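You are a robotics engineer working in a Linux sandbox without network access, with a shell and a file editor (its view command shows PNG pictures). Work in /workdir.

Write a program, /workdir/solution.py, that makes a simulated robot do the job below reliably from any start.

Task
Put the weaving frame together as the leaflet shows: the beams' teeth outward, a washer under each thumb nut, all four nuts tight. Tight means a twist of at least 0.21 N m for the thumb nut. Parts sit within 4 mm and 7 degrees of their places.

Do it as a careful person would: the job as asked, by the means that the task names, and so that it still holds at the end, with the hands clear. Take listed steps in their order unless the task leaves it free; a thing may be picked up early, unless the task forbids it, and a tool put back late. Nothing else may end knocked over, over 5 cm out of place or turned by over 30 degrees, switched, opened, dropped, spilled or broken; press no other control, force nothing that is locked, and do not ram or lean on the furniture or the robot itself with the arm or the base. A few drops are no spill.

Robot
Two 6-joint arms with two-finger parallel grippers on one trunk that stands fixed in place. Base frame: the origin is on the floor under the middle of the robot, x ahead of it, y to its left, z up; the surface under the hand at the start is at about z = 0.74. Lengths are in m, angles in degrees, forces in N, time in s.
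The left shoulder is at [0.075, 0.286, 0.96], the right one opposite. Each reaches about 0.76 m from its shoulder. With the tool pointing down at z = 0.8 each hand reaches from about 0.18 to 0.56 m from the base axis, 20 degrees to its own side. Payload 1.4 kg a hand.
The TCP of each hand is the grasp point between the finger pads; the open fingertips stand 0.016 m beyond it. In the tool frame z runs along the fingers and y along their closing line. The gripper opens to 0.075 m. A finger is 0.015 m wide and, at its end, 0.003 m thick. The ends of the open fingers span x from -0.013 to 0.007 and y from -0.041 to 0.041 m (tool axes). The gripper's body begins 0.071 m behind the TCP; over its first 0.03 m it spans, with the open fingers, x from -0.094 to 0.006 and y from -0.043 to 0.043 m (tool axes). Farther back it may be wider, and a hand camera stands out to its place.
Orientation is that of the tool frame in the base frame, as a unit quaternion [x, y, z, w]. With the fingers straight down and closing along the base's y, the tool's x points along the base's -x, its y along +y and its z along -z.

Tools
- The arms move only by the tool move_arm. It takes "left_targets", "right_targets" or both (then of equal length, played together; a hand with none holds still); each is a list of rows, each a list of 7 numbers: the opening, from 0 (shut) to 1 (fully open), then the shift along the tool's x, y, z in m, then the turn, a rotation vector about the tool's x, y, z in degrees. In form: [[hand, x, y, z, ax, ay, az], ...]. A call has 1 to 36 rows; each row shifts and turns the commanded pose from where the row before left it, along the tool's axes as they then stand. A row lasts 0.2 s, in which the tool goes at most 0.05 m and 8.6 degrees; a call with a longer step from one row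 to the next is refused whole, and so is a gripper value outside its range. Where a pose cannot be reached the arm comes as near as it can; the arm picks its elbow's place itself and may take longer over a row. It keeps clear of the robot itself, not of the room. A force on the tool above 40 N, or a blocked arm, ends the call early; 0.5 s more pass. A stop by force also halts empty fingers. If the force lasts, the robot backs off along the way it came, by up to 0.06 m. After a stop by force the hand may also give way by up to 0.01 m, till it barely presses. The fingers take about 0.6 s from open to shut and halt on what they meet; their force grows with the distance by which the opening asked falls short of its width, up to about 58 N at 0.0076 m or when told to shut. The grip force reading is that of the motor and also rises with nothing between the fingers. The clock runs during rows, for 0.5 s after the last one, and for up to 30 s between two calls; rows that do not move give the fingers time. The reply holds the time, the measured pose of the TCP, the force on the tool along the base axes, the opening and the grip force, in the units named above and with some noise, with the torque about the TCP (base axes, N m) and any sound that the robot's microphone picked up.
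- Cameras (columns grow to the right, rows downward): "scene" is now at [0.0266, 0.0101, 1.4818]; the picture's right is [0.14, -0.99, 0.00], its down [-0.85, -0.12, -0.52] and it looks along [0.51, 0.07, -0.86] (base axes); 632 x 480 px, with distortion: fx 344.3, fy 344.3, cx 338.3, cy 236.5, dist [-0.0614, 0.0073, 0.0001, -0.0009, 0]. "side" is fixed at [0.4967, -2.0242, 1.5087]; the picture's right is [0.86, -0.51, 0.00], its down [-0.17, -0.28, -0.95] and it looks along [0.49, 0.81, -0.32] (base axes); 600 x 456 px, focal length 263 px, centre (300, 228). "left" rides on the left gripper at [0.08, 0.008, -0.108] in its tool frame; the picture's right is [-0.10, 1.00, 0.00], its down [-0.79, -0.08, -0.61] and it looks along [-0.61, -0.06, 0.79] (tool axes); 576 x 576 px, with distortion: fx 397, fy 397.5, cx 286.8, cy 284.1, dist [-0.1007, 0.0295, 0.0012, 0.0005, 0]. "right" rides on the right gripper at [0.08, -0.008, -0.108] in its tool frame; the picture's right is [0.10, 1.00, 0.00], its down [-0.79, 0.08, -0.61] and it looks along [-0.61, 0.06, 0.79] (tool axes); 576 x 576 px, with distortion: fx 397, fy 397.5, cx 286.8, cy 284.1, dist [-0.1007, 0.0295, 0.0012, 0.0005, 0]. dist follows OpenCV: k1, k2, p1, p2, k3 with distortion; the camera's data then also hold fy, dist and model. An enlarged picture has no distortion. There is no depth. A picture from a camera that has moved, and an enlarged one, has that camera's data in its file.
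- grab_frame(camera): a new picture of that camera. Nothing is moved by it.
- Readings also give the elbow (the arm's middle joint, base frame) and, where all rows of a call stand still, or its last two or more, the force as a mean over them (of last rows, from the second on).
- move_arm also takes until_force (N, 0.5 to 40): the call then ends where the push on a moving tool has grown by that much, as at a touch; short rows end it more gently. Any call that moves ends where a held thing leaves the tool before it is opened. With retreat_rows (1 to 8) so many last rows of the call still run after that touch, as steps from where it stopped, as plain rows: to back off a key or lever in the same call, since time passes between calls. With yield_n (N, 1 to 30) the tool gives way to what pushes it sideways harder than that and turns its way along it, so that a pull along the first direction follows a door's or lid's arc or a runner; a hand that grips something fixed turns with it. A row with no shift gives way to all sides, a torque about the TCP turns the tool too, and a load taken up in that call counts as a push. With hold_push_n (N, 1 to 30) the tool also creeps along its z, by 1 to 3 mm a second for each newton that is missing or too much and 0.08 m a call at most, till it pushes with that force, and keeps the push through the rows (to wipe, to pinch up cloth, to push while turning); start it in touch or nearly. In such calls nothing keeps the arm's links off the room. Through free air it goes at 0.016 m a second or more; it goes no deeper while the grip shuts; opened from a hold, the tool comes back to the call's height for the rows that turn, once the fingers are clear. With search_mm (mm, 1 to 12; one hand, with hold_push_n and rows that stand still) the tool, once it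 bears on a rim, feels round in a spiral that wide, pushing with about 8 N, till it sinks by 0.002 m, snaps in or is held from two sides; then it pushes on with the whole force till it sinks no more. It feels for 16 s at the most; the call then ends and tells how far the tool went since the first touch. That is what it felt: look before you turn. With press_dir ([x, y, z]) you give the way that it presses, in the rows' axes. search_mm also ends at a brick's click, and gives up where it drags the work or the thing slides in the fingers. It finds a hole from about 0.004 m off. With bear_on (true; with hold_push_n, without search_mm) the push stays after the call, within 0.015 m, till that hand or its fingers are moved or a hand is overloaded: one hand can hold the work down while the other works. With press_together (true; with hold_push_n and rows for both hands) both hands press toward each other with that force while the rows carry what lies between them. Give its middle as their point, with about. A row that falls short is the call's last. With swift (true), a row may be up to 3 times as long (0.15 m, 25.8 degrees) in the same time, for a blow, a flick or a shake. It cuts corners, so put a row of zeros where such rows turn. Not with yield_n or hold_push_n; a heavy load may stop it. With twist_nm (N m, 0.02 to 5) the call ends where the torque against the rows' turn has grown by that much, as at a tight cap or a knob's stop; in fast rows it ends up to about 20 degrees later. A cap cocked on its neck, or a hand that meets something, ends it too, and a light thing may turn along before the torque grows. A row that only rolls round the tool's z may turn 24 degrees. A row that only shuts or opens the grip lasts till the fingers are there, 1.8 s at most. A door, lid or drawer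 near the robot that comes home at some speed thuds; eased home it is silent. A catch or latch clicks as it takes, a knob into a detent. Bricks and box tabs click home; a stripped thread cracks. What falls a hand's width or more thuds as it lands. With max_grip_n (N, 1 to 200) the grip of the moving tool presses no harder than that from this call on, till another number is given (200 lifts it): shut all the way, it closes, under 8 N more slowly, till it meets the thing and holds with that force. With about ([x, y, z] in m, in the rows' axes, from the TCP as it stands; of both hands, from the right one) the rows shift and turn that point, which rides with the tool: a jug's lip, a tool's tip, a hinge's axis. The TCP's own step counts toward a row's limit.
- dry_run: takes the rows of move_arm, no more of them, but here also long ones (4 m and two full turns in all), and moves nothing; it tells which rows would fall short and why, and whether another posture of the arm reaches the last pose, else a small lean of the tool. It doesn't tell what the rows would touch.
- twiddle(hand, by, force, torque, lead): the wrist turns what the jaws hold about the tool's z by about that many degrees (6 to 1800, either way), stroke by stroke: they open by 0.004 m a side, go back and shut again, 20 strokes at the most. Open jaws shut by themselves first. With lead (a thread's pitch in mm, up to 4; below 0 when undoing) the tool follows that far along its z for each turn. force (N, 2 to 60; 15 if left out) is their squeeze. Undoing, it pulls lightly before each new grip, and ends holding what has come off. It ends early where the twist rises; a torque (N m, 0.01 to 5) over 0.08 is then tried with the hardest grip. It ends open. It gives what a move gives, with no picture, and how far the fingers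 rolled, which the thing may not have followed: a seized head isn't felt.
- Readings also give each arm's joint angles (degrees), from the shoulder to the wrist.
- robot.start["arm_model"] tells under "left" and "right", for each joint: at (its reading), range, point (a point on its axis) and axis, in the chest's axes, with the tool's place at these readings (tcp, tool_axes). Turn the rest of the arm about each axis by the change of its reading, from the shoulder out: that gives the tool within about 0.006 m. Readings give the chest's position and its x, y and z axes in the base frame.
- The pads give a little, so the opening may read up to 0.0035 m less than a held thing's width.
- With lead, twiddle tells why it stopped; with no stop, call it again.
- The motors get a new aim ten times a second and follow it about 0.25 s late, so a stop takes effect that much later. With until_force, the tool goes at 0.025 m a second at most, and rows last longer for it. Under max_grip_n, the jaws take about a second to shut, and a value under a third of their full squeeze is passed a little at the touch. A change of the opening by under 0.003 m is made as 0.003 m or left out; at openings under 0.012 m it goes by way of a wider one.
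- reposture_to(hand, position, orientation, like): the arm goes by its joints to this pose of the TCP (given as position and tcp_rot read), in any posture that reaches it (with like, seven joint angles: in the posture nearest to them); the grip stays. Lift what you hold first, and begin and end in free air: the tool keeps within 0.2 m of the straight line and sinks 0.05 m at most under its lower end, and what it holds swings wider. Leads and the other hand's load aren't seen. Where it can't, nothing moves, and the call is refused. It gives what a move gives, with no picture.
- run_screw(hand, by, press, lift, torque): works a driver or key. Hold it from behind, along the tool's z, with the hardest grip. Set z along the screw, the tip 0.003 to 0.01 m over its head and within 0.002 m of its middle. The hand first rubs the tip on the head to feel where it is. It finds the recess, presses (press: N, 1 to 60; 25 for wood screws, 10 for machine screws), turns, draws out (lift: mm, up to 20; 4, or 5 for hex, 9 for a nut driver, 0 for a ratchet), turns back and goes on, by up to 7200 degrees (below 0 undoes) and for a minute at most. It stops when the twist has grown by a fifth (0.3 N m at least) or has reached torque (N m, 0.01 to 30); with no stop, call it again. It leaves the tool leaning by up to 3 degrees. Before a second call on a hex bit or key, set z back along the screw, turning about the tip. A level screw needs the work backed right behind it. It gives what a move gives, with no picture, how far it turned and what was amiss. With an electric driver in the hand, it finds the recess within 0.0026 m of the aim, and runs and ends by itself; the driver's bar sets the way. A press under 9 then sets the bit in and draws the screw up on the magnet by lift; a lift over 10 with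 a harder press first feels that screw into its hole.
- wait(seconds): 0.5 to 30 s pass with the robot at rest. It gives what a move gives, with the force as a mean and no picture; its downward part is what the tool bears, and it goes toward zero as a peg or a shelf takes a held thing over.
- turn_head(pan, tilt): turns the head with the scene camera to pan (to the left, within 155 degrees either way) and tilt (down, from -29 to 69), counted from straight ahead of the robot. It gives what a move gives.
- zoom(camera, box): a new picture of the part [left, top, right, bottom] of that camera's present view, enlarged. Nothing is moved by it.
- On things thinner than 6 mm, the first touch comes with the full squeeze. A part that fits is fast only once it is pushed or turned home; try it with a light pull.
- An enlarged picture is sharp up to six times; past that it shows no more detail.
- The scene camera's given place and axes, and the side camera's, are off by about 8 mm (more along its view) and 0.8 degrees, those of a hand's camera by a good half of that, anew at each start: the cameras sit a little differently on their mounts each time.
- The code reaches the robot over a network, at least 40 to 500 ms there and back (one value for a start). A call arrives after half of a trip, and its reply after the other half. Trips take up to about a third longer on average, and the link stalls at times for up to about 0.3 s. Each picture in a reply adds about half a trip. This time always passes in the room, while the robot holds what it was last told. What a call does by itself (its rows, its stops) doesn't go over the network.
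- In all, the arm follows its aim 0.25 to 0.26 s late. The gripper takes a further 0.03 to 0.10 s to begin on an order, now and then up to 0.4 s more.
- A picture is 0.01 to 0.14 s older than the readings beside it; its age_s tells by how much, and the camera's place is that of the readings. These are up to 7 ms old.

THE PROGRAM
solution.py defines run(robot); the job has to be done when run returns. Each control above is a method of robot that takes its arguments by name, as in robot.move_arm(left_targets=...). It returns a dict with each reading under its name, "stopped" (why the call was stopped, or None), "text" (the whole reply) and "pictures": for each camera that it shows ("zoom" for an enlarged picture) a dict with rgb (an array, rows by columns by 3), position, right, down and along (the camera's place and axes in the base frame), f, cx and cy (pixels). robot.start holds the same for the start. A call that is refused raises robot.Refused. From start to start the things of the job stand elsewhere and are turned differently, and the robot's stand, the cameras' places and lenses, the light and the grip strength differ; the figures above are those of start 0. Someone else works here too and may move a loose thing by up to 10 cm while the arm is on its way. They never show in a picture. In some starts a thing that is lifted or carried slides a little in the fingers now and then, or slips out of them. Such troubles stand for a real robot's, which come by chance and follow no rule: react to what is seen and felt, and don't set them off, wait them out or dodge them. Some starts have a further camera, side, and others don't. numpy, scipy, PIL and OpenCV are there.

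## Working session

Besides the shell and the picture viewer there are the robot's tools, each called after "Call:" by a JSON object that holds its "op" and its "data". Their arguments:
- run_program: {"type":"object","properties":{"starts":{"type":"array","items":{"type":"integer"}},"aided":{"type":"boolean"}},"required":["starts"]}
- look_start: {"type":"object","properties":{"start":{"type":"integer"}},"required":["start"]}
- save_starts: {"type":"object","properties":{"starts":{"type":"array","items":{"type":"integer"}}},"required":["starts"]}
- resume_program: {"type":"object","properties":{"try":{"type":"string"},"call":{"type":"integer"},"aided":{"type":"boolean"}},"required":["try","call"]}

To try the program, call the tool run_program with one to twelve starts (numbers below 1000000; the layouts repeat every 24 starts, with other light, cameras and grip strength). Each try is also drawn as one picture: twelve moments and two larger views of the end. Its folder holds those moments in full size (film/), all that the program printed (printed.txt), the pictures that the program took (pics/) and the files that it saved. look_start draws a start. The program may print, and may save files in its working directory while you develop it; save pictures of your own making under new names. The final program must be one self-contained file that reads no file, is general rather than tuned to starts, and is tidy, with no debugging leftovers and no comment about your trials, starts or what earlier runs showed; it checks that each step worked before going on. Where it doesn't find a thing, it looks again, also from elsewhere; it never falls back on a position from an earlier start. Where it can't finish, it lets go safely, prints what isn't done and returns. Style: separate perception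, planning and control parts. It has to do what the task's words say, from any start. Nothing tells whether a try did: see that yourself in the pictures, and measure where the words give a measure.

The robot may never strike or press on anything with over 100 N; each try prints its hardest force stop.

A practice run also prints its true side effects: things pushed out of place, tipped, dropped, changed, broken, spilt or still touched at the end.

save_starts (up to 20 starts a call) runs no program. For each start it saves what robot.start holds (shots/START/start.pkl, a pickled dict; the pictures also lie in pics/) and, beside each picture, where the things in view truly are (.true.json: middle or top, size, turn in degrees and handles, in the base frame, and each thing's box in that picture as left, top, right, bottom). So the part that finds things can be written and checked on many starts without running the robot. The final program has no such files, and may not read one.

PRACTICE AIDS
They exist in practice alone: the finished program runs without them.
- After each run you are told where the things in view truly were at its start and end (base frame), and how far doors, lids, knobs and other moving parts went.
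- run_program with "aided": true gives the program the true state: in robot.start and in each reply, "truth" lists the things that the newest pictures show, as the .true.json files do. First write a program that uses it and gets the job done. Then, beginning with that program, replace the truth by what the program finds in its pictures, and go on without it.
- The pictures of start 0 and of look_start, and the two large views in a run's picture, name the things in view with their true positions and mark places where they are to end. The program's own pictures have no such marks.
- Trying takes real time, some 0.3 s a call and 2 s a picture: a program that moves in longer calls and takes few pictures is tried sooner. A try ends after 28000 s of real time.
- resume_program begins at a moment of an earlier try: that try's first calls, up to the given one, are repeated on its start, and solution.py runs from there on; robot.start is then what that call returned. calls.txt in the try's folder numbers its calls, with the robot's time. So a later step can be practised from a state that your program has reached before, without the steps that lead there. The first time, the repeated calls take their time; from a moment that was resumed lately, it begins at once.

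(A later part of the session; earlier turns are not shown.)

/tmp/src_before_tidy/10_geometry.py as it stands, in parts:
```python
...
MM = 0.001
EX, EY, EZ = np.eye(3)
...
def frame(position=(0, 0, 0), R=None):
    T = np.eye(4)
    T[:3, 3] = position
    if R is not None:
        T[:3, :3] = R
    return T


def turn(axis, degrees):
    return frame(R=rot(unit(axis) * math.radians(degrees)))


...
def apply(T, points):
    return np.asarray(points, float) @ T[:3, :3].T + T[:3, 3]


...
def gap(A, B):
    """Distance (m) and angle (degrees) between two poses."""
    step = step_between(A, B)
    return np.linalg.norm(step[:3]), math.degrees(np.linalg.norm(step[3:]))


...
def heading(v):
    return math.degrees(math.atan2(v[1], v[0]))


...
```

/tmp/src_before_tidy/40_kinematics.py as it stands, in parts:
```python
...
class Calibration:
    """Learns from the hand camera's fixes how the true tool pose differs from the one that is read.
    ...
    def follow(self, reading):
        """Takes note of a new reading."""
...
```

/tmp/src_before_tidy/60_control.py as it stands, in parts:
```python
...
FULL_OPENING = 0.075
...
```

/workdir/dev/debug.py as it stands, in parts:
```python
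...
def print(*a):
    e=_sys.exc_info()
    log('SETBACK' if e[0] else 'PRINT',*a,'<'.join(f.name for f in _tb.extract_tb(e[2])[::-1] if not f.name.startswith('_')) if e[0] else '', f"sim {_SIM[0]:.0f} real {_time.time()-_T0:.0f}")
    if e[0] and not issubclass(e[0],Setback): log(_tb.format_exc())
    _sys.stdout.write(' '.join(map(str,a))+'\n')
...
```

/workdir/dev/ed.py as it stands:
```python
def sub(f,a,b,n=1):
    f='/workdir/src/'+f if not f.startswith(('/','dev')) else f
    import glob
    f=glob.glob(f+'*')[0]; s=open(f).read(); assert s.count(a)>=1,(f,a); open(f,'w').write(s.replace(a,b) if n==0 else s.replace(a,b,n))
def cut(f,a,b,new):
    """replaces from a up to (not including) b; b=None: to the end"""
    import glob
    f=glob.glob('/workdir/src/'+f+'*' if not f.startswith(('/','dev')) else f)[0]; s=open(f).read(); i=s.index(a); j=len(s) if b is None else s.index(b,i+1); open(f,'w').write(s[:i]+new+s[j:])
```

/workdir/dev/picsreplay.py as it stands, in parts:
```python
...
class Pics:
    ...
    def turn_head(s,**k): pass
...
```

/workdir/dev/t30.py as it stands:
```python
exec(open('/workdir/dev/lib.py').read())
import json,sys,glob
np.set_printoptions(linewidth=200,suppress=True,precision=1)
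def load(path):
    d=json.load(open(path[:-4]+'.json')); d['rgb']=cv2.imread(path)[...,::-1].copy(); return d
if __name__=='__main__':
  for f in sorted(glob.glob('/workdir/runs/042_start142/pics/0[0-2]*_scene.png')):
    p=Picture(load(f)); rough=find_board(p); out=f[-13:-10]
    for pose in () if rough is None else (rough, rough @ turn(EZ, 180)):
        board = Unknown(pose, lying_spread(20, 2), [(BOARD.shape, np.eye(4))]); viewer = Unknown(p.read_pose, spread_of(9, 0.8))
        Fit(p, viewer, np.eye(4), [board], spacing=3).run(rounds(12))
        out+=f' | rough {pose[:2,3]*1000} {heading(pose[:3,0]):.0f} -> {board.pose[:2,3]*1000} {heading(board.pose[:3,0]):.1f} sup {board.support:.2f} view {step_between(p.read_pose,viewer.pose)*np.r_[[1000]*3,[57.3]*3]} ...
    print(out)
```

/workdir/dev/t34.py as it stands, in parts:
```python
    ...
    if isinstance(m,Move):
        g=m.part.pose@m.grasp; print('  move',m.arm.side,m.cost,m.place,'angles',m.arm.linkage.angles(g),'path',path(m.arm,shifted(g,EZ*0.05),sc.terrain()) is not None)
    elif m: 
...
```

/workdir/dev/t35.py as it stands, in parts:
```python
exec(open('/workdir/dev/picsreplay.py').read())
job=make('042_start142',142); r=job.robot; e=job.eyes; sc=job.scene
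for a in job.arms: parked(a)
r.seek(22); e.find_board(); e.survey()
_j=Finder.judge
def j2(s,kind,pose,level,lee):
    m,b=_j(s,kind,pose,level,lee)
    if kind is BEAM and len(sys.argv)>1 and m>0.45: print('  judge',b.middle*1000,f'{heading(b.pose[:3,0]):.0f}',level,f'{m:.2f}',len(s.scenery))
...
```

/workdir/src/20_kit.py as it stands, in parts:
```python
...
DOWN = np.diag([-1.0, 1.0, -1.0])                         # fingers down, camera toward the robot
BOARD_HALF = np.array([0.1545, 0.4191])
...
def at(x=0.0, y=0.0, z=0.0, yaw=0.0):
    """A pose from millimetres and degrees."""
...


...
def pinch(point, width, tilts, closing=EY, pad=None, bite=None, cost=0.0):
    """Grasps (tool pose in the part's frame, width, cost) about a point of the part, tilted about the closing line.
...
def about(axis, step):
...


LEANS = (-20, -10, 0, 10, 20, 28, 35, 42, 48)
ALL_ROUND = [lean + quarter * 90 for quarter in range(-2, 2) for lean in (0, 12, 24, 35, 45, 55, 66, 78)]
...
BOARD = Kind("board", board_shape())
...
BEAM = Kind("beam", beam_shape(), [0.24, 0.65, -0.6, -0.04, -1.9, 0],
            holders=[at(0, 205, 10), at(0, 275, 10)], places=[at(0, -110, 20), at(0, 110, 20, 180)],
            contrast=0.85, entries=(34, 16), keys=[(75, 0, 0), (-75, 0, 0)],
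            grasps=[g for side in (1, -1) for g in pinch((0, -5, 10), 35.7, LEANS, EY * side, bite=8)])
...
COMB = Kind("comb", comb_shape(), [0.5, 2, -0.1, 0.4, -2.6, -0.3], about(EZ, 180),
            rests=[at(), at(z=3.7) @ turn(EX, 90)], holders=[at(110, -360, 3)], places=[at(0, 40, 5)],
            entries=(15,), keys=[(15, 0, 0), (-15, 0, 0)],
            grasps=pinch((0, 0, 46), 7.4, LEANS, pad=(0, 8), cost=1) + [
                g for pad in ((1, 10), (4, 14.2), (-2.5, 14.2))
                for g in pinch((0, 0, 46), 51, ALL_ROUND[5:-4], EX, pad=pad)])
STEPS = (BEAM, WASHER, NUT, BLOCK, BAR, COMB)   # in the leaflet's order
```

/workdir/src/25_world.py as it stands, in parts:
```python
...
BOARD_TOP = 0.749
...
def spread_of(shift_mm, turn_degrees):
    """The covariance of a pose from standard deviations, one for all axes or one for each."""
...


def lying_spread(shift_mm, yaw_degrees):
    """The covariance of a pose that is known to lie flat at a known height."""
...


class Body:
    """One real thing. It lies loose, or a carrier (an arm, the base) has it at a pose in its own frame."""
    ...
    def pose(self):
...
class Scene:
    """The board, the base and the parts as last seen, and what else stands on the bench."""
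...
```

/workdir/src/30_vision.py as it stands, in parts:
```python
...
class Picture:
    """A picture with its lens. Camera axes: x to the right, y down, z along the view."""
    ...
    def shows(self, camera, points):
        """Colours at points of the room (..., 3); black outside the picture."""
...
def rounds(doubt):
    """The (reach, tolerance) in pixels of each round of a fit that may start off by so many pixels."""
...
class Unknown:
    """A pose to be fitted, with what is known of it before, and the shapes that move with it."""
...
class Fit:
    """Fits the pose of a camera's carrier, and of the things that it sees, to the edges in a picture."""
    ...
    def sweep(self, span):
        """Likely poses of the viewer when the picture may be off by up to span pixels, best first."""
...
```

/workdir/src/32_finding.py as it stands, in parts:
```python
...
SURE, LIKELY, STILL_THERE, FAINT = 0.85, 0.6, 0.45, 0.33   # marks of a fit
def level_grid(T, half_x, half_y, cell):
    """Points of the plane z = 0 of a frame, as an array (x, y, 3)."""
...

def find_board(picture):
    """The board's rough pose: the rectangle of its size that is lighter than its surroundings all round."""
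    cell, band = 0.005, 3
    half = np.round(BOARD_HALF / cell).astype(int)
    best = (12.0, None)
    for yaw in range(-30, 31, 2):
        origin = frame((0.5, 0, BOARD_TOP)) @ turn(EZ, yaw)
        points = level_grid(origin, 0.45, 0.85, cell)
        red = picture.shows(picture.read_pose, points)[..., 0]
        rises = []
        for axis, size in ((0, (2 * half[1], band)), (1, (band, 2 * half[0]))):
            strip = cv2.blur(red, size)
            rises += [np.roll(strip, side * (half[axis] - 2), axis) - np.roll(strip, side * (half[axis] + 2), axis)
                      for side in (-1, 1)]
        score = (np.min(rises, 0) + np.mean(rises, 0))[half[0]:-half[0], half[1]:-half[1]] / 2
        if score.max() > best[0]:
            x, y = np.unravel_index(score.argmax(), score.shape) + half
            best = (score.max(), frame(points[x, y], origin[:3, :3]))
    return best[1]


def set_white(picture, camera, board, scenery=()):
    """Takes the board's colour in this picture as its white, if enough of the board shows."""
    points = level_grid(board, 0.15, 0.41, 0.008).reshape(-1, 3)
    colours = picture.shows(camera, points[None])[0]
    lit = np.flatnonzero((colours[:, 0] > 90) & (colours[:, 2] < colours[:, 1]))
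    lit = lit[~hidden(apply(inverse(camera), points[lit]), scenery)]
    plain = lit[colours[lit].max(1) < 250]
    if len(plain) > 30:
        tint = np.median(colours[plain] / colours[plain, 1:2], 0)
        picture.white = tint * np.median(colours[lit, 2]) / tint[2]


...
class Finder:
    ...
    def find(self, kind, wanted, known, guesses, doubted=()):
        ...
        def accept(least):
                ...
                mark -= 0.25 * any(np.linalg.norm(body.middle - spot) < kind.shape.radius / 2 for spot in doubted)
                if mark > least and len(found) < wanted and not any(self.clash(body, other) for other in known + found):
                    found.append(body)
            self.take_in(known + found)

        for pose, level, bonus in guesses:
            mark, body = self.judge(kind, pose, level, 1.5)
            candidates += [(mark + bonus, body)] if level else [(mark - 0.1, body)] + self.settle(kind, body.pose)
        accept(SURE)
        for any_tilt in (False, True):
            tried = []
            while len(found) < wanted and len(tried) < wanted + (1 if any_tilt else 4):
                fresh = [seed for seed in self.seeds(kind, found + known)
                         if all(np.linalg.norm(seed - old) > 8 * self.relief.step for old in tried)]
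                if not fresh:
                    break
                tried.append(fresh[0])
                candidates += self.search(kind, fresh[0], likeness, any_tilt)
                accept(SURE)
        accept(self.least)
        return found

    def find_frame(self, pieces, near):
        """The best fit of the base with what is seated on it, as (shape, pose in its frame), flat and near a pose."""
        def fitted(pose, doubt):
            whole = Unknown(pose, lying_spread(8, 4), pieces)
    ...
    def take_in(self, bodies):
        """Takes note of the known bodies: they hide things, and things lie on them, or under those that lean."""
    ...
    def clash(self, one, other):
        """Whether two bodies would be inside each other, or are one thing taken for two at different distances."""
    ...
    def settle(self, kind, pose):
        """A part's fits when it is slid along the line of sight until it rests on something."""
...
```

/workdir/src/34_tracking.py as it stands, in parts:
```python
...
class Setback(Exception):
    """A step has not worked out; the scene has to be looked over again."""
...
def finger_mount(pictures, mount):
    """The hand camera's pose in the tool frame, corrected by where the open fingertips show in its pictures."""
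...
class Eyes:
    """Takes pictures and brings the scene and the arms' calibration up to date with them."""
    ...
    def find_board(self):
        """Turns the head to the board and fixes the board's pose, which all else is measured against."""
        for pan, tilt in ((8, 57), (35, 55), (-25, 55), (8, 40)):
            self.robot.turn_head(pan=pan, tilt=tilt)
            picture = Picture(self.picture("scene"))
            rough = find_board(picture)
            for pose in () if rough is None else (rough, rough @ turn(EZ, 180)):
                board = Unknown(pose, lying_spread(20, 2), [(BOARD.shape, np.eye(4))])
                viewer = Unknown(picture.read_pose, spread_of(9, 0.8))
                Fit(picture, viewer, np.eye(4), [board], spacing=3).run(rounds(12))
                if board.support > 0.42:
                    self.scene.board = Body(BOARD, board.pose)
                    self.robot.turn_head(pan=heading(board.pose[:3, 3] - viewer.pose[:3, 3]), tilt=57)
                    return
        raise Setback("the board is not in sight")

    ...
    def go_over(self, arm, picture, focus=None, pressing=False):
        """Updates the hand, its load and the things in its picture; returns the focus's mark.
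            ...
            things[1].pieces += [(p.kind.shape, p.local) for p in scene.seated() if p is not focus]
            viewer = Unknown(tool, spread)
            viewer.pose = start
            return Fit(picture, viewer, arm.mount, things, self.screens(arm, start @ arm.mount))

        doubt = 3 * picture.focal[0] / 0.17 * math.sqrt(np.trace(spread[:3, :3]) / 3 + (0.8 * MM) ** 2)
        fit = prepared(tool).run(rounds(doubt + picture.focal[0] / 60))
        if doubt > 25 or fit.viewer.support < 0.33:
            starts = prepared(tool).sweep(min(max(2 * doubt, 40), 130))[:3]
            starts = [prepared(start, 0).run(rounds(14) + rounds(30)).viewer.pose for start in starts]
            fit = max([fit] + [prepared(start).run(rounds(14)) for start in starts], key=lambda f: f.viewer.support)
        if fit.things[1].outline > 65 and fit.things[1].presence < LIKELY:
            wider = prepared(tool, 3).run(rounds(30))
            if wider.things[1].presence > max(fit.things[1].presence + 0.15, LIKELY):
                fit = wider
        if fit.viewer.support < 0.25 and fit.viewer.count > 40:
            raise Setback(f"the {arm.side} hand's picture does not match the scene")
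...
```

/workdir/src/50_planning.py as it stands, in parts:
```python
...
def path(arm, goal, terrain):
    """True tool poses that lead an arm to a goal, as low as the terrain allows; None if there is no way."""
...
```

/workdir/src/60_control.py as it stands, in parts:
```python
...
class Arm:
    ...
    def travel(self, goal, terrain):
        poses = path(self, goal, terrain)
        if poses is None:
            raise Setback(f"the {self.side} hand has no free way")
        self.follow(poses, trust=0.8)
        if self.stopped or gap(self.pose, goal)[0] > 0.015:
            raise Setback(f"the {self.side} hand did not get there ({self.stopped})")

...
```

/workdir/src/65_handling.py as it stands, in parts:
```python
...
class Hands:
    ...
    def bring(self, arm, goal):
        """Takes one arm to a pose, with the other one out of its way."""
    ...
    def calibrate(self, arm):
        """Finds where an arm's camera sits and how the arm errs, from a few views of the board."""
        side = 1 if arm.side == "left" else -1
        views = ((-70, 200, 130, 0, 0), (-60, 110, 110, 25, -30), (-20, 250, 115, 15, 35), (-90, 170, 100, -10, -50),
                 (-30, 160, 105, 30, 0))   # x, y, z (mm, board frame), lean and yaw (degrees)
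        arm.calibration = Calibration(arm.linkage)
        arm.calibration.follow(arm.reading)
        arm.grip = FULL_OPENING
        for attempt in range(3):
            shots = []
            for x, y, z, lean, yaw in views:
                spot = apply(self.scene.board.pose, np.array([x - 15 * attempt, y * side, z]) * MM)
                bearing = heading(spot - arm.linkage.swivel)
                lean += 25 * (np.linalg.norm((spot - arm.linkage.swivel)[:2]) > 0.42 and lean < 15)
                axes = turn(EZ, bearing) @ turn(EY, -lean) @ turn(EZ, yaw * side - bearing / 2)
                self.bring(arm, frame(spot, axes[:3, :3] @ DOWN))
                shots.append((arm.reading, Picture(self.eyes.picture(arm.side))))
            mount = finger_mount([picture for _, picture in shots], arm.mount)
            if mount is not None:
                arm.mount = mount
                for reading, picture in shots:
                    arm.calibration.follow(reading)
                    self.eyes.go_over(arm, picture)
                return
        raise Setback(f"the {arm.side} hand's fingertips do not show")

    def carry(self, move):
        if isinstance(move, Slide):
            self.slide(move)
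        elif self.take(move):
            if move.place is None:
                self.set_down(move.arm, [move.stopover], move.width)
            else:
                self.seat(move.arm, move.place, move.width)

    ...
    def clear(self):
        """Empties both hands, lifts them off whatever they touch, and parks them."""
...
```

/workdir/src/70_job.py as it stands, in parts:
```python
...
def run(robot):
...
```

```bash
cd /workdir && cp -r src dev/src_041 && cat > /tmp/e.py <<'P'
import sys; sys.path.insert(0,'/workdir/dev')
from ed import *
cut('32','def find_board(picture):','def set_white(','''def rough_boards(picture):
    """Poses that the board may have: rectangles of about its size that are lighter than their surroundings all round.

    The camera's height is not known well, so a few sizes are tried.
    """
    cell, band, best = 0.005, 3, {}
    for yaw in range(-30, 31, 2):
        origin = frame((0.5, 0, BOARD_TOP)) @ turn(EZ, yaw)
        points = level_grid(origin, 0.48, 0.88, cell)
        red = picture.shows(picture.read_pose, points)[..., 0]
        for scale in (0.96, 0.98, 1, 1.02, 1.04):
            half, rises = np.round(BOARD_HALF * scale / cell).astype(int), []
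            for axis, size in ((0, (2 * half[1], band)), (1, (band, 2 * half[0]))):
                strip = cv2.blur(red, size)
                rises += [np.roll(strip, side * (half[axis] - 2), axis) - np.roll(strip, side * (half[axis] + 2), axis)
                          for side in (-1, 1)]
            rim = half + band
            score = (np.min(rises, 0) + np.mean(rises, 0))[rim[0]:-rim[0], rim[1]:-rim[1]] / 2
            if score.max() > best.get(scale, [12.0])[0]:
                x, y = np.unravel_index(score.argmax(), score.shape) + rim
                best[scale] = (score.max(), frame(points[x, y], origin[:3, :3]))
    return [pose for _, pose in best.values()]


''')
cut('34','            rough = find_board(picture)','        raise Setback("the board is not in sight")','''            fits = [Fit(picture, Unknown(picture.read_pose, spread_of(9, 0.8)), np.eye(4),
                        [Unknown(rough @ spin, lying_spread(20, 2), [(BOARD.shape, np.eye(4))])], spacing=3)
                    for rough in rough_boards(picture) for spin in about(EZ, 180)]
            best = max((fit.run(rounds(12)) for fit in fits), key=lambda fit: fit.viewer.support, default=None)
            if best is not None and best.viewer.support > 0.42:
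                self.scene.board = Body(BOARD, best.things[0].pose)
                self.robot.turn_head(pan=heading(self.scene.board.pose[:3, 3] - best.viewer.pose[:3, 3]), tilt=57)
                return
''')
sub('34','''sweep(min(max(2 * doubt, 40), 130))[:3]''','''sweep(min(max(2 * doubt, 40), 130))[:7 if doubt > 60 else 3]''')
sub('32','''                accept(SURE)
        accept(self.least)
        return found
''','''                accept(SURE)
        if kind is BEAM and wanted - len(found) > 1:
            candidates += self.stacked(candidates, known)
        accept(self.least)
        return found

    def stacked(self, candidates, known):
        """For the best fits of parts that hide each other: the fits of each as lying on one of the others."""
        distinct, results = [], []
        for mark, body in sorted(candidates, key=lambda item: -item[0]):
            if mark > FAINT and not any(self.clash(body, other) for other in distinct):
                distinct.append(body)
        for lower, upper in itertools.permutations(distinct[:3], 2):
            self.take_in(known + [lower])
            results += self.settle(upper.kind, upper.pose)
        return results
''')
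sub('20','''rests=[at(), at(z=3.7) @ turn(EX, 90)], holders=[at(110, -360, 3)], places=[at(0, 40, 5)],
            entries=(15,), keys=[(15, 0, 0), (-15, 0, 0)],
            grasps=pinch((0, 0, 46), 7.4, LEANS, pad=(0, 8), cost=1) + [
                g for pad in ((1, 10), (4, 14.2), (-2.5, 14.2))
                for g in pinch((0, 0, 46), 51, ALL_ROUND[5:-4], EX, pad=pad)])''','''rests=[at(), at(z=3.7) @ turn(EX, 90), at(z=14) @ turn(EY, 75)],
            holders=[at(110, -360, 3)], places=[at(0, 40, 5)], entries=(15,), keys=[(15, 0, 0), (-15, 0, 0)],
            grasps=pinch((0, 0, 46), 7.4, LEANS, pad=(0, 8), cost=1)
            + pinch((0, 0, 46), 7.4, (-100, -75, -55, -45, -35, 55, 75, 100), pad=(0, 8), cost=2)
            + [g for pad in ((1, 10), (4, 14.2), (-2.5, 14.2))
               for g in pinch((0, 0, 46), 51, ALL_ROUND[5:-4], EX, pad=pad)])''')
sub('60','''        if poses is None:
            raise''','''        if poses is None:
            self.misses.append(goal)
            raise''')
cut('65','        arm.calibration = Calibration(arm.linkage)','    def carry(self, move):','''        arm.grip = FULL_OPENING
        for attempt in range(3):
            arm.calibration = Calibration(arm.linkage)
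            arm.calibration.follow(arm.reading)
            shots, matched = [], 0
            for x, y, z, lean, yaw in views[attempt:] + views[:attempt]:
                spot = apply(self.scene.board.pose, np.array([x - 15 * attempt, y * side, z]) * MM)
                bearing = heading(spot - arm.linkage.swivel)
                lean += 25 * (np.linalg.norm((spot - arm.linkage.swivel)[:2]) > 0.42 and lean < 15)
                axes = turn(EZ, bearing) @ turn(EY, -lean) @ turn(EZ, yaw * side - bearing / 2)
                self.bring(arm, frame(spot, axes[:3, :3] @ DOWN))
                shots.append((arm.reading, Picture(self.eyes.picture(arm.side))))
            mount = finger_mount([picture for _, picture in shots], arm.mount)
            if mount is not None:
                arm.mount = mount
                for reading, picture in shots:
                    arm.calibration.follow(reading)
                    with contextlib.suppress(Setback):
                        self.eyes.go_over(arm, picture)
                        matched += 1
                if matched >= len(shots) - 1:
                    return
        raise Setback(f"the {arm.side} hand cannot be calibrated")

''')
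P
python3 /tmp/e.py; awk 'length>120' src/*.py; grep -n "find_board" src/*.py dev/*.py | cut -c1-120 | head; OMP_NUM_THREADS=1 python3 dev/t35.py
```

```text
src/34_tracking.py:72:    def find_board(self):
src/70_job.py:31:            self.eyes.find_board()
dev/main1.py:7:    eyes.find_board(); eyes.survey()
dev/solution_clean_041.py:924:def find_board(picture):
dev/solution_clean_041.py:1237:    def find_board(self):
dev/solution_clean_041.py:1242:            rough = find_board(picture)
dev/solution_clean_041.py:2497:            self.eyes.find_board()
dev/t1.py:6:    pic=Picture(L[0]['reply']['pictures']['scene']); B=find_board(pic); t1=time.time()
dev/t30.py:8:    p=Picture(load(f)); rough=find_board(p); out=f[-13:-10]
dev/t32.py:4:r.seek(22); e.find_board(); print('board',sc.board.pose[:2,3]*1000,heading(sc.board.pose[:3,0]))
84 39s [([494.0, 436.0, 783.0], True), ([471.0, 431.0, 767.0], True)] 14
127 40s [([494.0, 436.0, 783.0], True), ([471.0, 431.0, 767.0], True)] 14
168 36s [([494.0, 436.0, 783.0], True), ([471.0, 431.0, 767.0], True)] 14
```

```bash
cd /workdir && cat > dev/t36.py <<'P'
exec(open('/workdir/dev/picsreplay.py').read())
n=lambda f:int(os.path.basename(f).split('_')[0])
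fs=[f'/workdir/runs/042_start142/pics/{k}_scene.png' for k in ('006','008','010','012')]
for d in sorted(glob.glob('/workdir/runs/03[4-9]_*')+glob.glob('/workdir/runs/04[0-2]_*')):
    s=sorted([f for f in glob.glob(d+'/pics/*_scene.png') if n(f)>0],key=n)
    if s: fs.append(s[0])
class R:
    def turn_head(s,**k): pass
    def grab_frame(s,**k):
        if s.f is None: raise Setback('x')
        f,s.f=s.f,None; return {'pictures':{'scene':load(f)}}
_run=Fit.run; LAST=[]
def run2(s,sch): _run(s,sch); LAST.append(s); return s
Fit.run=run2
rows=[]
for f in fs:
    r=R(); r.f=f; sc=Scene(); LAST.clear(); t=time.time()
    try: Eyes(r,sc).find_board()
    except Setback: print(f[14:],'FAILED',max([x.viewer.support for x in LAST],default=0)); continue
    p=sc.board.pose[:2,3]*1000; off=(p-(410,20)+25)%50-25
    best=max(x.viewer.support for x in LAST); wrong=max([x.viewer.support for x in LAST if gap(x.things[0].pose,sc.board.pose)[0]>0.03],default=0); flip=max([x.viewer.support for x in LAST if gap(x.things[0].pose,sc.board.pose)[1]>90],default=0)
    rows.append((best,wrong,best-flip,np.abs(off).max(),abs(heading(sc.board.pose[:3,0])),time.time()-t))
    if '142' in f or best<0.5 or np.abs(off).max()>12: print(f[14:],p,f'{best:.2f} wrong {wrong:.2f} flip {flip:.2f}')
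rows=np.array(rows); np.set_printoptions(precision=2); print(len(rows),'min',rows.min(0),'max',rows.max(0))
P
OMP_NUM_THREADS=1 python3 dev/t36.py
```

```text
042_start142/pics/006_scene.png [472.3 231.6] 0.55 wrong 0.00 flip 0.45
042_start142/pics/008_scene.png [468.8 237.9] 0.57 wrong 0.00 flip 0.45
042_start142/pics/010_scene.png [472.4 196.2] 0.48 wrong 0.37 flip 0.40
042_start142/pics/012_scene.png [469.6 231.9] 0.58 wrong 0.00 flip 0.46
034_start58/pics/006_scene.png [497.8  20.5] 0.54 wrong 0.34 flip 0.42
035_start74/pics/009_scene.png [410.5   6.9] 0.53 wrong 0.00 flip 0.43
036_start17/pics/005_scene.png [508.  183.9] 0.55 wrong 0.00 flip 0.44
036_start18/pics/007_scene.png [397.9  72.8] 0.55 wrong 0.00 flip 0.42
036_start20/pics/007_scene.png [497.2   9.8] 0.54 wrong 0.00 flip 0.43
039_start45/pics/007_scene.png [475.1  64.2] 0.55 wrong 0.00 flip 0.42
039_start46/pics/005_scene.png [446.5 211.6] 0.55 wrong 0.00 flip 0.45
040_start102/pics/007_scene.png [503.1 105.3] 0.53 wrong 0.00 flip 0.43
040_start63/pics/007_scene.png [397.6 120.2] 0.59 wrong 0.45 flip 0.44
040_start66/pics/007_scene.png [414.8  57.4] 0.56 wrong 0.00 flip 0.48
040_start99/pics/006_scene.png [522.3 110.3] 0.57 wrong 0.00 flip 0.46
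041_start123/pics/006_scene.png [494.5 121.3] 0.56 wrong 0.00 flip 0.44
041_start130/pics/006_scene.png [525.2  29.2] 0.53 wrong 0.07 flip 0.40
042_start141/pics/006_scene.png [443.7  76.5] 0.55 wrong 0.00 flip 0.46
042_start142/pics/006_scene.png [472.3 231.6] 0.55 wrong 0.00 flip 0.45
84 min [0.48 0.   0.08 0.68 0.01 0.42] max [ 0.59  0.45  0.18 23.8   1.03  0.58]
```

```bash
cd /workdir && sed -i "s/^pickle.dump.*//; s/^h=sc.terrain.*//; s/m.cost,m.place,/m.cost,m.place,None if m.stopover is None else (m.stopover[:3,3]*1000,m.stopover[2,:3]*100),/" dev/t34.py && OMP_NUM_THREADS=1 python3 dev/t34.py; OMP_NUM_THREADS=1 python3 dev/t33.py | cut -c1-170 | tail -10
```

```text
board [510.8  68.7]
721 comb [ 450.7 -310.9  772.6] True [-96.6   0.   25.9]
721 block [ 620.7 -131.1  776. ] True [ -0.   0. 100.]
721 block [ 486.9 -251.7  759. ] True [-100.    0.    0.]
721 bar [484.5 483.5 759.7] True [ -0.    0.6 100. ]
  move right 17.247333818515813 None (array([365.6, -80.9, 763. ]), array([-96.6,   0. ,  25.9])) angles [-0.9 48.4 81.8 49.9  0.  -4.8] path True
825 comb [ 408.  -315.4  772.6] True [-96.6   0.   25.9]
  move right 18.791271405724615 None (array([ 437.3, -139.5,  763. ]), array([-96.6,   0. ,  25.9])) angles [ -0.7  39.9  97.4  42.7   0.  -12.4] path True
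845 comb [ 390.9 -318.5  772.6] True [-96.6  -0.   25.9]
  move right 12.359546741213716 0 None angles [  0.7  55.8  75.1  68.7  -4.  -11. ] path True
920 comb [ 390.7 -318.5  772.6] True [-96.6   0.   25.9]
  move right 12.306408262738366 0 None angles [  0.6  55.7  75.2  68.7  -4.  -11. ] path True
  off reading [11.7  3.6 -1.2 -1.9  2.3  1.2] off est [15.3  4.9  3.8 -1.6  1.3  1.2] sup 0.55 n 797 
  off reading [11.1  8.9 -7.2 -1.1  3.   1. ] off est [ 0.9  4.4 -4.9  0.2  0.   0.1] sup 0.53 n 821 
  off reading [10.   3.  -5.2 -2.4  2.5  1.2] off est [-0.9  0.6  0.1  0.   0.3  0.4] sup 0.54 n 674 
  off reading [13.3  5.3 -0.3 -1.7  2.2  1.4] off est [ 1.  -0.9 -0.1 -0.1  0.  -0.2] sup 0.55 n 642 
  off reading [10.7  6.  -8.4 -1.6  2.9  0.9] off est [ 0.3  0.8 -0.2 -0.  -0.2  0.1] sup 0.53 n 833 
  off reading [13.8  8.3 -2.   1.   0.3 -0.6] off est [18.2 12.5  7.   2.1 -0.9 -0.6] sup 0.57 n 1079 
  off reading [12.9  7.9 -4.3  1.   0.9 -0.4] off est [-0.2  1.2  0.6  0.1  0.4  0.3] sup 0.66 n 1037 
  off reading [14.6  9.2 -2.   0.7 -0.1 -0.7] off est [ 0.4  1.2  0.8 -0.3  0.  -0.2] sup 0.59 n 753 
  off reading [13.1  7.8 -3.4  1.1  0.9 -0.7] off est [-0.2 -0.9 -0.2 -0.   0.2 -0. ] sup 0.65 n 804 
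  off reading [12.8  9.1 -2.7  0.9  0.5 -0.4] off est [ 0.6  0.5  0.5 -0.  -0.1  0. ] sup 0.60 n 943 
```

```bash
cd /workdir && for d in runs/03[5-9]_* runs/040_*; do n=$(grep -c "MOVE .* comb" $d/log.txt); if [ $n -gt 1 ]; then echo "== $d"; grep "MOVE .* comb\|SETBACK.*comb" $d/log.txt | cut -c1-150; fi; done
```

```text
== runs/035_start73
[693] MOVE right comb from [ 615.1 -192.3  789. ] cost 11.8 lean 35 w 0.0074 to (array([400.,  -5., 749.]), 150, 0) t=3593
[714] MOVE left comb from [400.7  -6.4 786. ] cost 0.6 lean 12 w 0.051000000000000004 to 0 t=3645
== runs/035_start75
[727] MOVE right comb from [ 619.1 -239.7  789. ] cost 11.6 lean 28 w 0.0074 to (array([385. ,  41.5, 749. ]), 150, 0) t=3036
[753] MOVE left comb from [384.9  40.8 786. ] cost 1.1 lean 12 w 0.051000000000000004 to 0 t=3105
== runs/035_start77
[641] MOVE right comb from [ 575.1 -192.2  789. ] cost 9.6 lean 20 w 0.0074 to (array([397. , -12.5, 749. ]), 150, 0) t=3350
[660] MOVE left comb from [396.2 -12.4 786. ] cost 0.0 lean 0 w 0.051000000000000004 to 0 t=3413
== runs/035_start78
[649] MOVE right comb from [ 622.6 -237.6  789. ] cost 10.5 lean 28 w 0.0074 to (array([389.5, -11. , 749. ]), 120, 0) t=3112
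[677] MOVE left comb from [389.2 -10.6 786. ] cost 0.1 lean 0 w 0.051000000000000004 to 0 t=3171
== runs/035_start79
[671] MOVE right comb from [ 618.  -227.9  789. ] cost 5.7 lean 28 w 0.0074 to (array([ 394. , -252.5,  749. ]), 150, 0) t=3061
[758] MOVE right comb from [ 393.9 -252.1  786. ] cost 6.4 lean 0 w 0.051000000000000004 to (array([407.5, -44. , 749. ]), 150, 0) t=3263
[779] MOVE left comb from [408.2 -45.2 786. ] cost 0.3 lean 0 w 0.051000000000000004 to 0 t=3305
== runs/036_start12
[683] MOVE right comb from [ 619.8 -190.1  789. ] cost 10.5 lean 28 w 0.0074 to (array([392.5,   8.5, 749. ]), 150, 0) t=4327
[702] MOVE left comb from [391.8   7.8 786. ] cost 0.0 lean 0 w 0.051000000000000004 to 0 t=4393
== runs/036_start13
[649] MOVE right comb from [ 578.8 -339.   789. ] cost 5.0 lean 28 w 0.0074 to 0 t=4088
[698] SETBACK Looking again: the comb does not go on. enter<seat<carry<fill<work sim 1401 real 4420
[714] MOVE right comb from [ 439.5 -162.2  786. ] cost 3.1 lean 35 w 0.051000000000000004 to 0 t=4472
== runs/036_start15
[564] MOVE right comb from [ 512. -238.  789.] cost 1.8 lean 0 w 0.051000000000000004 to (array([ 314.5, -201.5,  749. ]), 90, 0) t=2852
[709] MOVE left comb from [ 314.6 -201.4  786. ] cost 4.3 lean 35 w 0.051000000000000004 to 0 t=3296
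== runs/036_start19
[762] MOVE right comb from [ 566.5 -139.   789. ] cost 10.0 lean 28 w 0.0074 to (array([374.5,  -0.5, 749. ]), 91, 0) t=4990
[788] MOVE left comb from [374.5  -0.5 786. ] cost 0.0 lean 0 w 0.051000000000000004 to 0 t=5081
[791] SETBACK Looking again: a comb is not where it was. come_over<take<carry<fill<work sim 1709 real 5102
[802] MOVE left comb from [372.4   1.1 786.3] cost 0.0 lean 4 w 0.051000000000000004 to 0 t=5128
== runs/036_start21
[327] MOVE right comb from [ 564.5 -281.2  789. ] cost 4.7 lean 20 w 0.0074 to (array([ 346., -215.,  749.]), 150, 0) t=917
[715] MOVE right comb from [ 345.8 -215.6  786. ] cost 5.2 lean 45 w 0.051000000000000004 to 0 t=4156
== runs/036_start22
[682] MOVE right comb from [ 578.2 -127.6  789. ] cost 9.3 lean 24 w 0.051000000000000004 to (array([350.5,   5.5, 749. ]), 30, 0) t=4438
[701] MOVE left comb from [350.4   6.  786. ] cost 0.0 lean 0 w 0.051000000000000004 to 0 t=4491
== runs/038_start41
[362] MOVE right comb from [ 617.6 -199.   789. ] cost 6.2 lean 28 w 0.0074 to (array([403., -74., 749.]), 89, 0) t=1242
[762] MOVE left comb from [402.8 -72.8 786. ] cost 1.4 lean 12 w 0.051000000000000004 to 0 t=5084
== runs/038_start47
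[309] MOVE right comb from [ 625.9 -289.2  789. ] cost 6.5 lean 28 w 0.0074 to (array([ 398.5, -284. ,  749. ]), 90, 0) t=1158
[702] MOVE right comb from [ 398.9 -283.8  786. ] cost 7.0 lean 0 w 0.051000000000000004 to (array([389.5, -41. , 749. ]), 150, 0) t=4735
[721] MOVE left comb from [389.9 -41.7 786. ] cost 0.4 lean 12 w 0.051000000000000004 to 0 t=4779
== runs/038_start65
[329] MOVE right comb from [ 626.6 -180.9  789. ] cost 6.1 lean 28 w 0.0074 to (array([398.5, -56. , 749. ]), 150, 0) t=1081
[778] MOVE left comb from [399.1 -56.6 786. ] cost 0.3 lean 0 w 0.051000000000000004 to 0 t=4992
[780] MOVE left comb from [420.  -19.9 752.8] cost 11.6 lean 35 w 0.051000000000000004 to (array([401.5,   7. , 749. ]), 120, 0) t=4999
[801] MOVE left comb from [402.    7.1 786. ] cost 0.0 lean 0 w 0.051000000000000004 to 0 t=5049
== runs/038_start71
[317] MOVE right comb from [ 622.  -283.2  789. ] cost 6.6 lean 28 w 0.0074 to (array([ 397. , -309.5,  749. ]), 0, 0) t=1053
[700] MOVE right comb from [ 397.9 -309.3  786. ] cost 6.9 lean 0 w 0.051000000000000004 to (array([382., -35., 749.]), 120, 0) t=4695
[719] MOVE left comb from [381.7 -35.8 786. ] cost 0.4 lean 12 w 0.051000000000000004 to 0 t=4741
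== runs/039_start36
[674] MOVE right comb from [ 628.4 -188.1  789. ] cost 10.5 lean 28 w 0.0074 to (array([397.,   7., 749.]), 120, 0) t=5319
[698] MOVE left comb from [397.    6.9 786. ] cost 0.0 lean 0 w 0.051000000000000004 to 0 t=5383
== runs/039_start43
[633] MOVE right comb from [ 578.7 -142.1  789. ] cost 10.0 lean 28 w 0.0074 to (array([398.5,  -2. , 749. ]), 120, 0) t=4597
[652] MOVE left comb from [398.   -2.6 786. ] cost 0.0 lean 0 w 0.051000000000000004 to 0 t=4658
== runs/039_start46
[692] MOVE right comb from [ 557.  -147.7  789. ] cost 9.0 lean 24 w 0.051000000000000004 to (array([377.5,  -2. , 749. ]), 30, 0) t=5438
[711] MOVE left comb from [379.4  -2.7 786. ] cost 0.0 lean 0 w 0.051000000000000004 to 0 t=5486
[735] MOVE left comb from [379.1  -2.9 786. ] cost 0.4 lean 12 w 0.051000000000000004 to 0 t=5526
[757] MOVE left comb from [379.1  -2.9 786. ] cost 1.5 lean 24 w 0.051000000000000004 to 0 t=5561
== runs/039_start53
[692] MOVE right comb from [ 564.7 -196.1  789. ] cost 9.7 lean 20 w 0.0074 to (array([391. , -18.5, 749. ]), 149, 0) t=4096
[702] SETBACK Looking again: the comb is not in the fingers as it was. check_load<take<carry<fill<work sim 1237 real 4139
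[718] MOVE right comb from [ 433.3 -203.4  788.6] cost 6.1 lean 0 w 0.051000000000000004 to (array([347.5,  -2. , 749. ]), 59, 0) t=4180
[736] MOVE left comb from [347.2  -1.2 786. ] cost 0.0 lean 0 w 0.051000000000000004 to 0 t=4240
== runs/040_start102
[642] MOVE right comb from [ 611.1 -250.2  789. ] cost 10.6 lean 28 w 0.0074 to (array([382.,  31., 749.]), 150, 0) t=4172
[663] MOVE left comb from [382.2  29.8 786. ] cost 0.4 lean 12 w 0.051000000000000004 to 0 t=4221
== runs/040_start103
[626] MOVE right comb from [ 623.2 -232.9  789. ] cost 5.6 lean 28 w 0.0074 to (array([ 395.5, -251. ,  749. ]), 90, 0) t=4322
[712] MOVE right comb from [ 395.6 -251.1  786. ] cost 6.6 lean 0 w 0.051000000000000004 to (array([391., -17., 749.]), 150, 0) t=4532
[732] MOVE left comb from [391.  -17.6 786. ] cost 0.3 lean 0 w 0.051000000000000004 to 0 t=4569
== runs/040_start104
[657] MOVE right comb from [ 520.1 -181.3  789. ] cost 6.0 lean 0 w 0.051000000000000004 to (array([341.5,  -6.5, 749. ]), 150, 0) t=3903
[675] MOVE left comb from [341.8  -6.1 786. ] cost 0.0 lean 0 w 0.051000000000000004 to 0 t=3949
== runs/040_start105
[655] MOVE right comb from [ 620.8 -278.7  789. ] cost 12.8 lean 35 w 0.0074 to (array([388. ,  20.5, 749. ]), 150, 0) t=4025
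[674] MOVE left comb from [388.9  19.6 786. ] cost 1.4 lean 12 w 0.051000000000000004 to 0 t=4072
== runs/040_start111
[715] MOVE right comb from [ 512.9 -239.3  789. ] cost 1.8 lean 0 w 0.051000000000000004 to (array([ 286., -170.,  749.]), 150, 0) t=4047
[864] MOVE left comb from [ 285.2 -170.4  786. ] cost 2.4 lean 24 w 0.051000000000000004 to 0 t=4408
== runs/040_start63
[582] MOVE right comb from [ 505.3 -235.9  789. ] cost 1.7 lean 0 w 0.051000000000000004 to (array([ 286., -251.,  749.]), 30, 0) t=3485
[667] MOVE left comb from [ 286.1 -250.8  786. ] cost 4.0 lean 35 w 0.051000000000000004 to 0 t=3663
== runs/040_start97
[778] MOVE right comb from [ 617.8 -190.5  789. ] cost 11.5 lean 28 w 0.0074 to (array([422.5,  -8. , 749. ]), 150, 0) t=4857
[797] MOVE left comb from [421.5  -8.4 786. ] cost 0.5 lean 12 w 0.051000000000000004 to 0 t=4904
== runs/040_start99
[670] MOVE right comb from [ 630.6 -248.2  789. ] cost 11.7 lean 28 w 0.0074 to (array([398.5, -32. , 749. ]), 120, 0) t=4139
[690] MOVE left comb from [398.2 -31.  786. ] cost 1.3 lean 12 w 0.051000000000000004 to 0 t=4189
```

```bash
cd /workdir; ls; ls dev; df -h . | tail -1; ls runs | tail -30; wc -l src/*.py; diff -rq src dev/src_041
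```

```text
dev
pics
runs
shots
solution.py
src
start0
L
R
__pycache__
adverse.pkl
advsave.py
all14
all15
all7
ba.py
barends.py
bp.py
build.sh
c1.py
cal11.pkl
cal2.pkl
cal5.pkl
cal9.pkl
calls.py
crop.py
debug.py
ed.py
f1.py
f2.py
fake.py
g1.py
k0.py
lib.py
m1.pkl
m1.py
m2.pkl
m2.py
m3.py
m4.py
m5.py
m6.py
m7.py
m8.py
main1.py
margins.py
marks
marks.py
mc.py
mc2.py
meas.py
mos.py
mounts.py
mounts2.py
movedbase.py
picsreplay.py
plot.py
presses.py
raw.py
relook.py
replay.py
rerun.py
reshape.py
resnap.py
resume.txt
resurvey.py
s1.py
scenes
sheet.py
sheetpics.py
slid.py
solution_clean_041.py
spot.py
src_041
surveys.pkl
t1.py
t10.py
t11.py
t12.py
t13.py
t14.py
t15.py
t16.py
t17.py
t18.py
t19.py
t2.py
t20.py
t3.py
t30.py
t31.py
t32.py
t33.py
t34.py
t35.py
t36.py
t4.py
t5.py
t6.py
t7.py
t8.py
t9.py
tw.py
why.py
wobble.py
x1.py
x2.py
x3.py
x4.py
x5.py
x6.py
x7.py
/dev/vda        252G   46G   36G  57% /
040_start63
040_start66
040_start97
040_start98
040_start99
041_start120
041_start121
041_start122
041_start123
041_start124
041_start125
041_start126
041_start127
041_start128
041_start129
041_start130
041_start131
042_start132
042_start133
042_start134
042_start135
042_start136
042_start137
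042_start138
042_start139
042_start140
042_start141
042_start142
042_start143
043_start142
    16 src/00_head.py
   197 src/10_geometry.py
   231 src/20_kit.py
   141 src/25_world.py
   317 src/30_vision.py
   268 src/32_finding.py
   272 src/34_tracking.py
   152 src/40_kinematics.py
   373 src/50_planning.py
    95 src/60_control.py
   266 src/65_handling.py
   134 src/67_screwing.py
   100 src/70_job.py
  2562 total
Files src/20_kit.py and dev/src_041/20_kit.py differ
Files src/32_finding.py and dev/src_041/32_finding.py differ
Files src/34_tracking.py and dev/src_041/34_tracking.py differ
Files src/60_control.py and dev/src_041/60_control.py differ
Files src/65_handling.py and dev/src_041/65_handling.py differ
```

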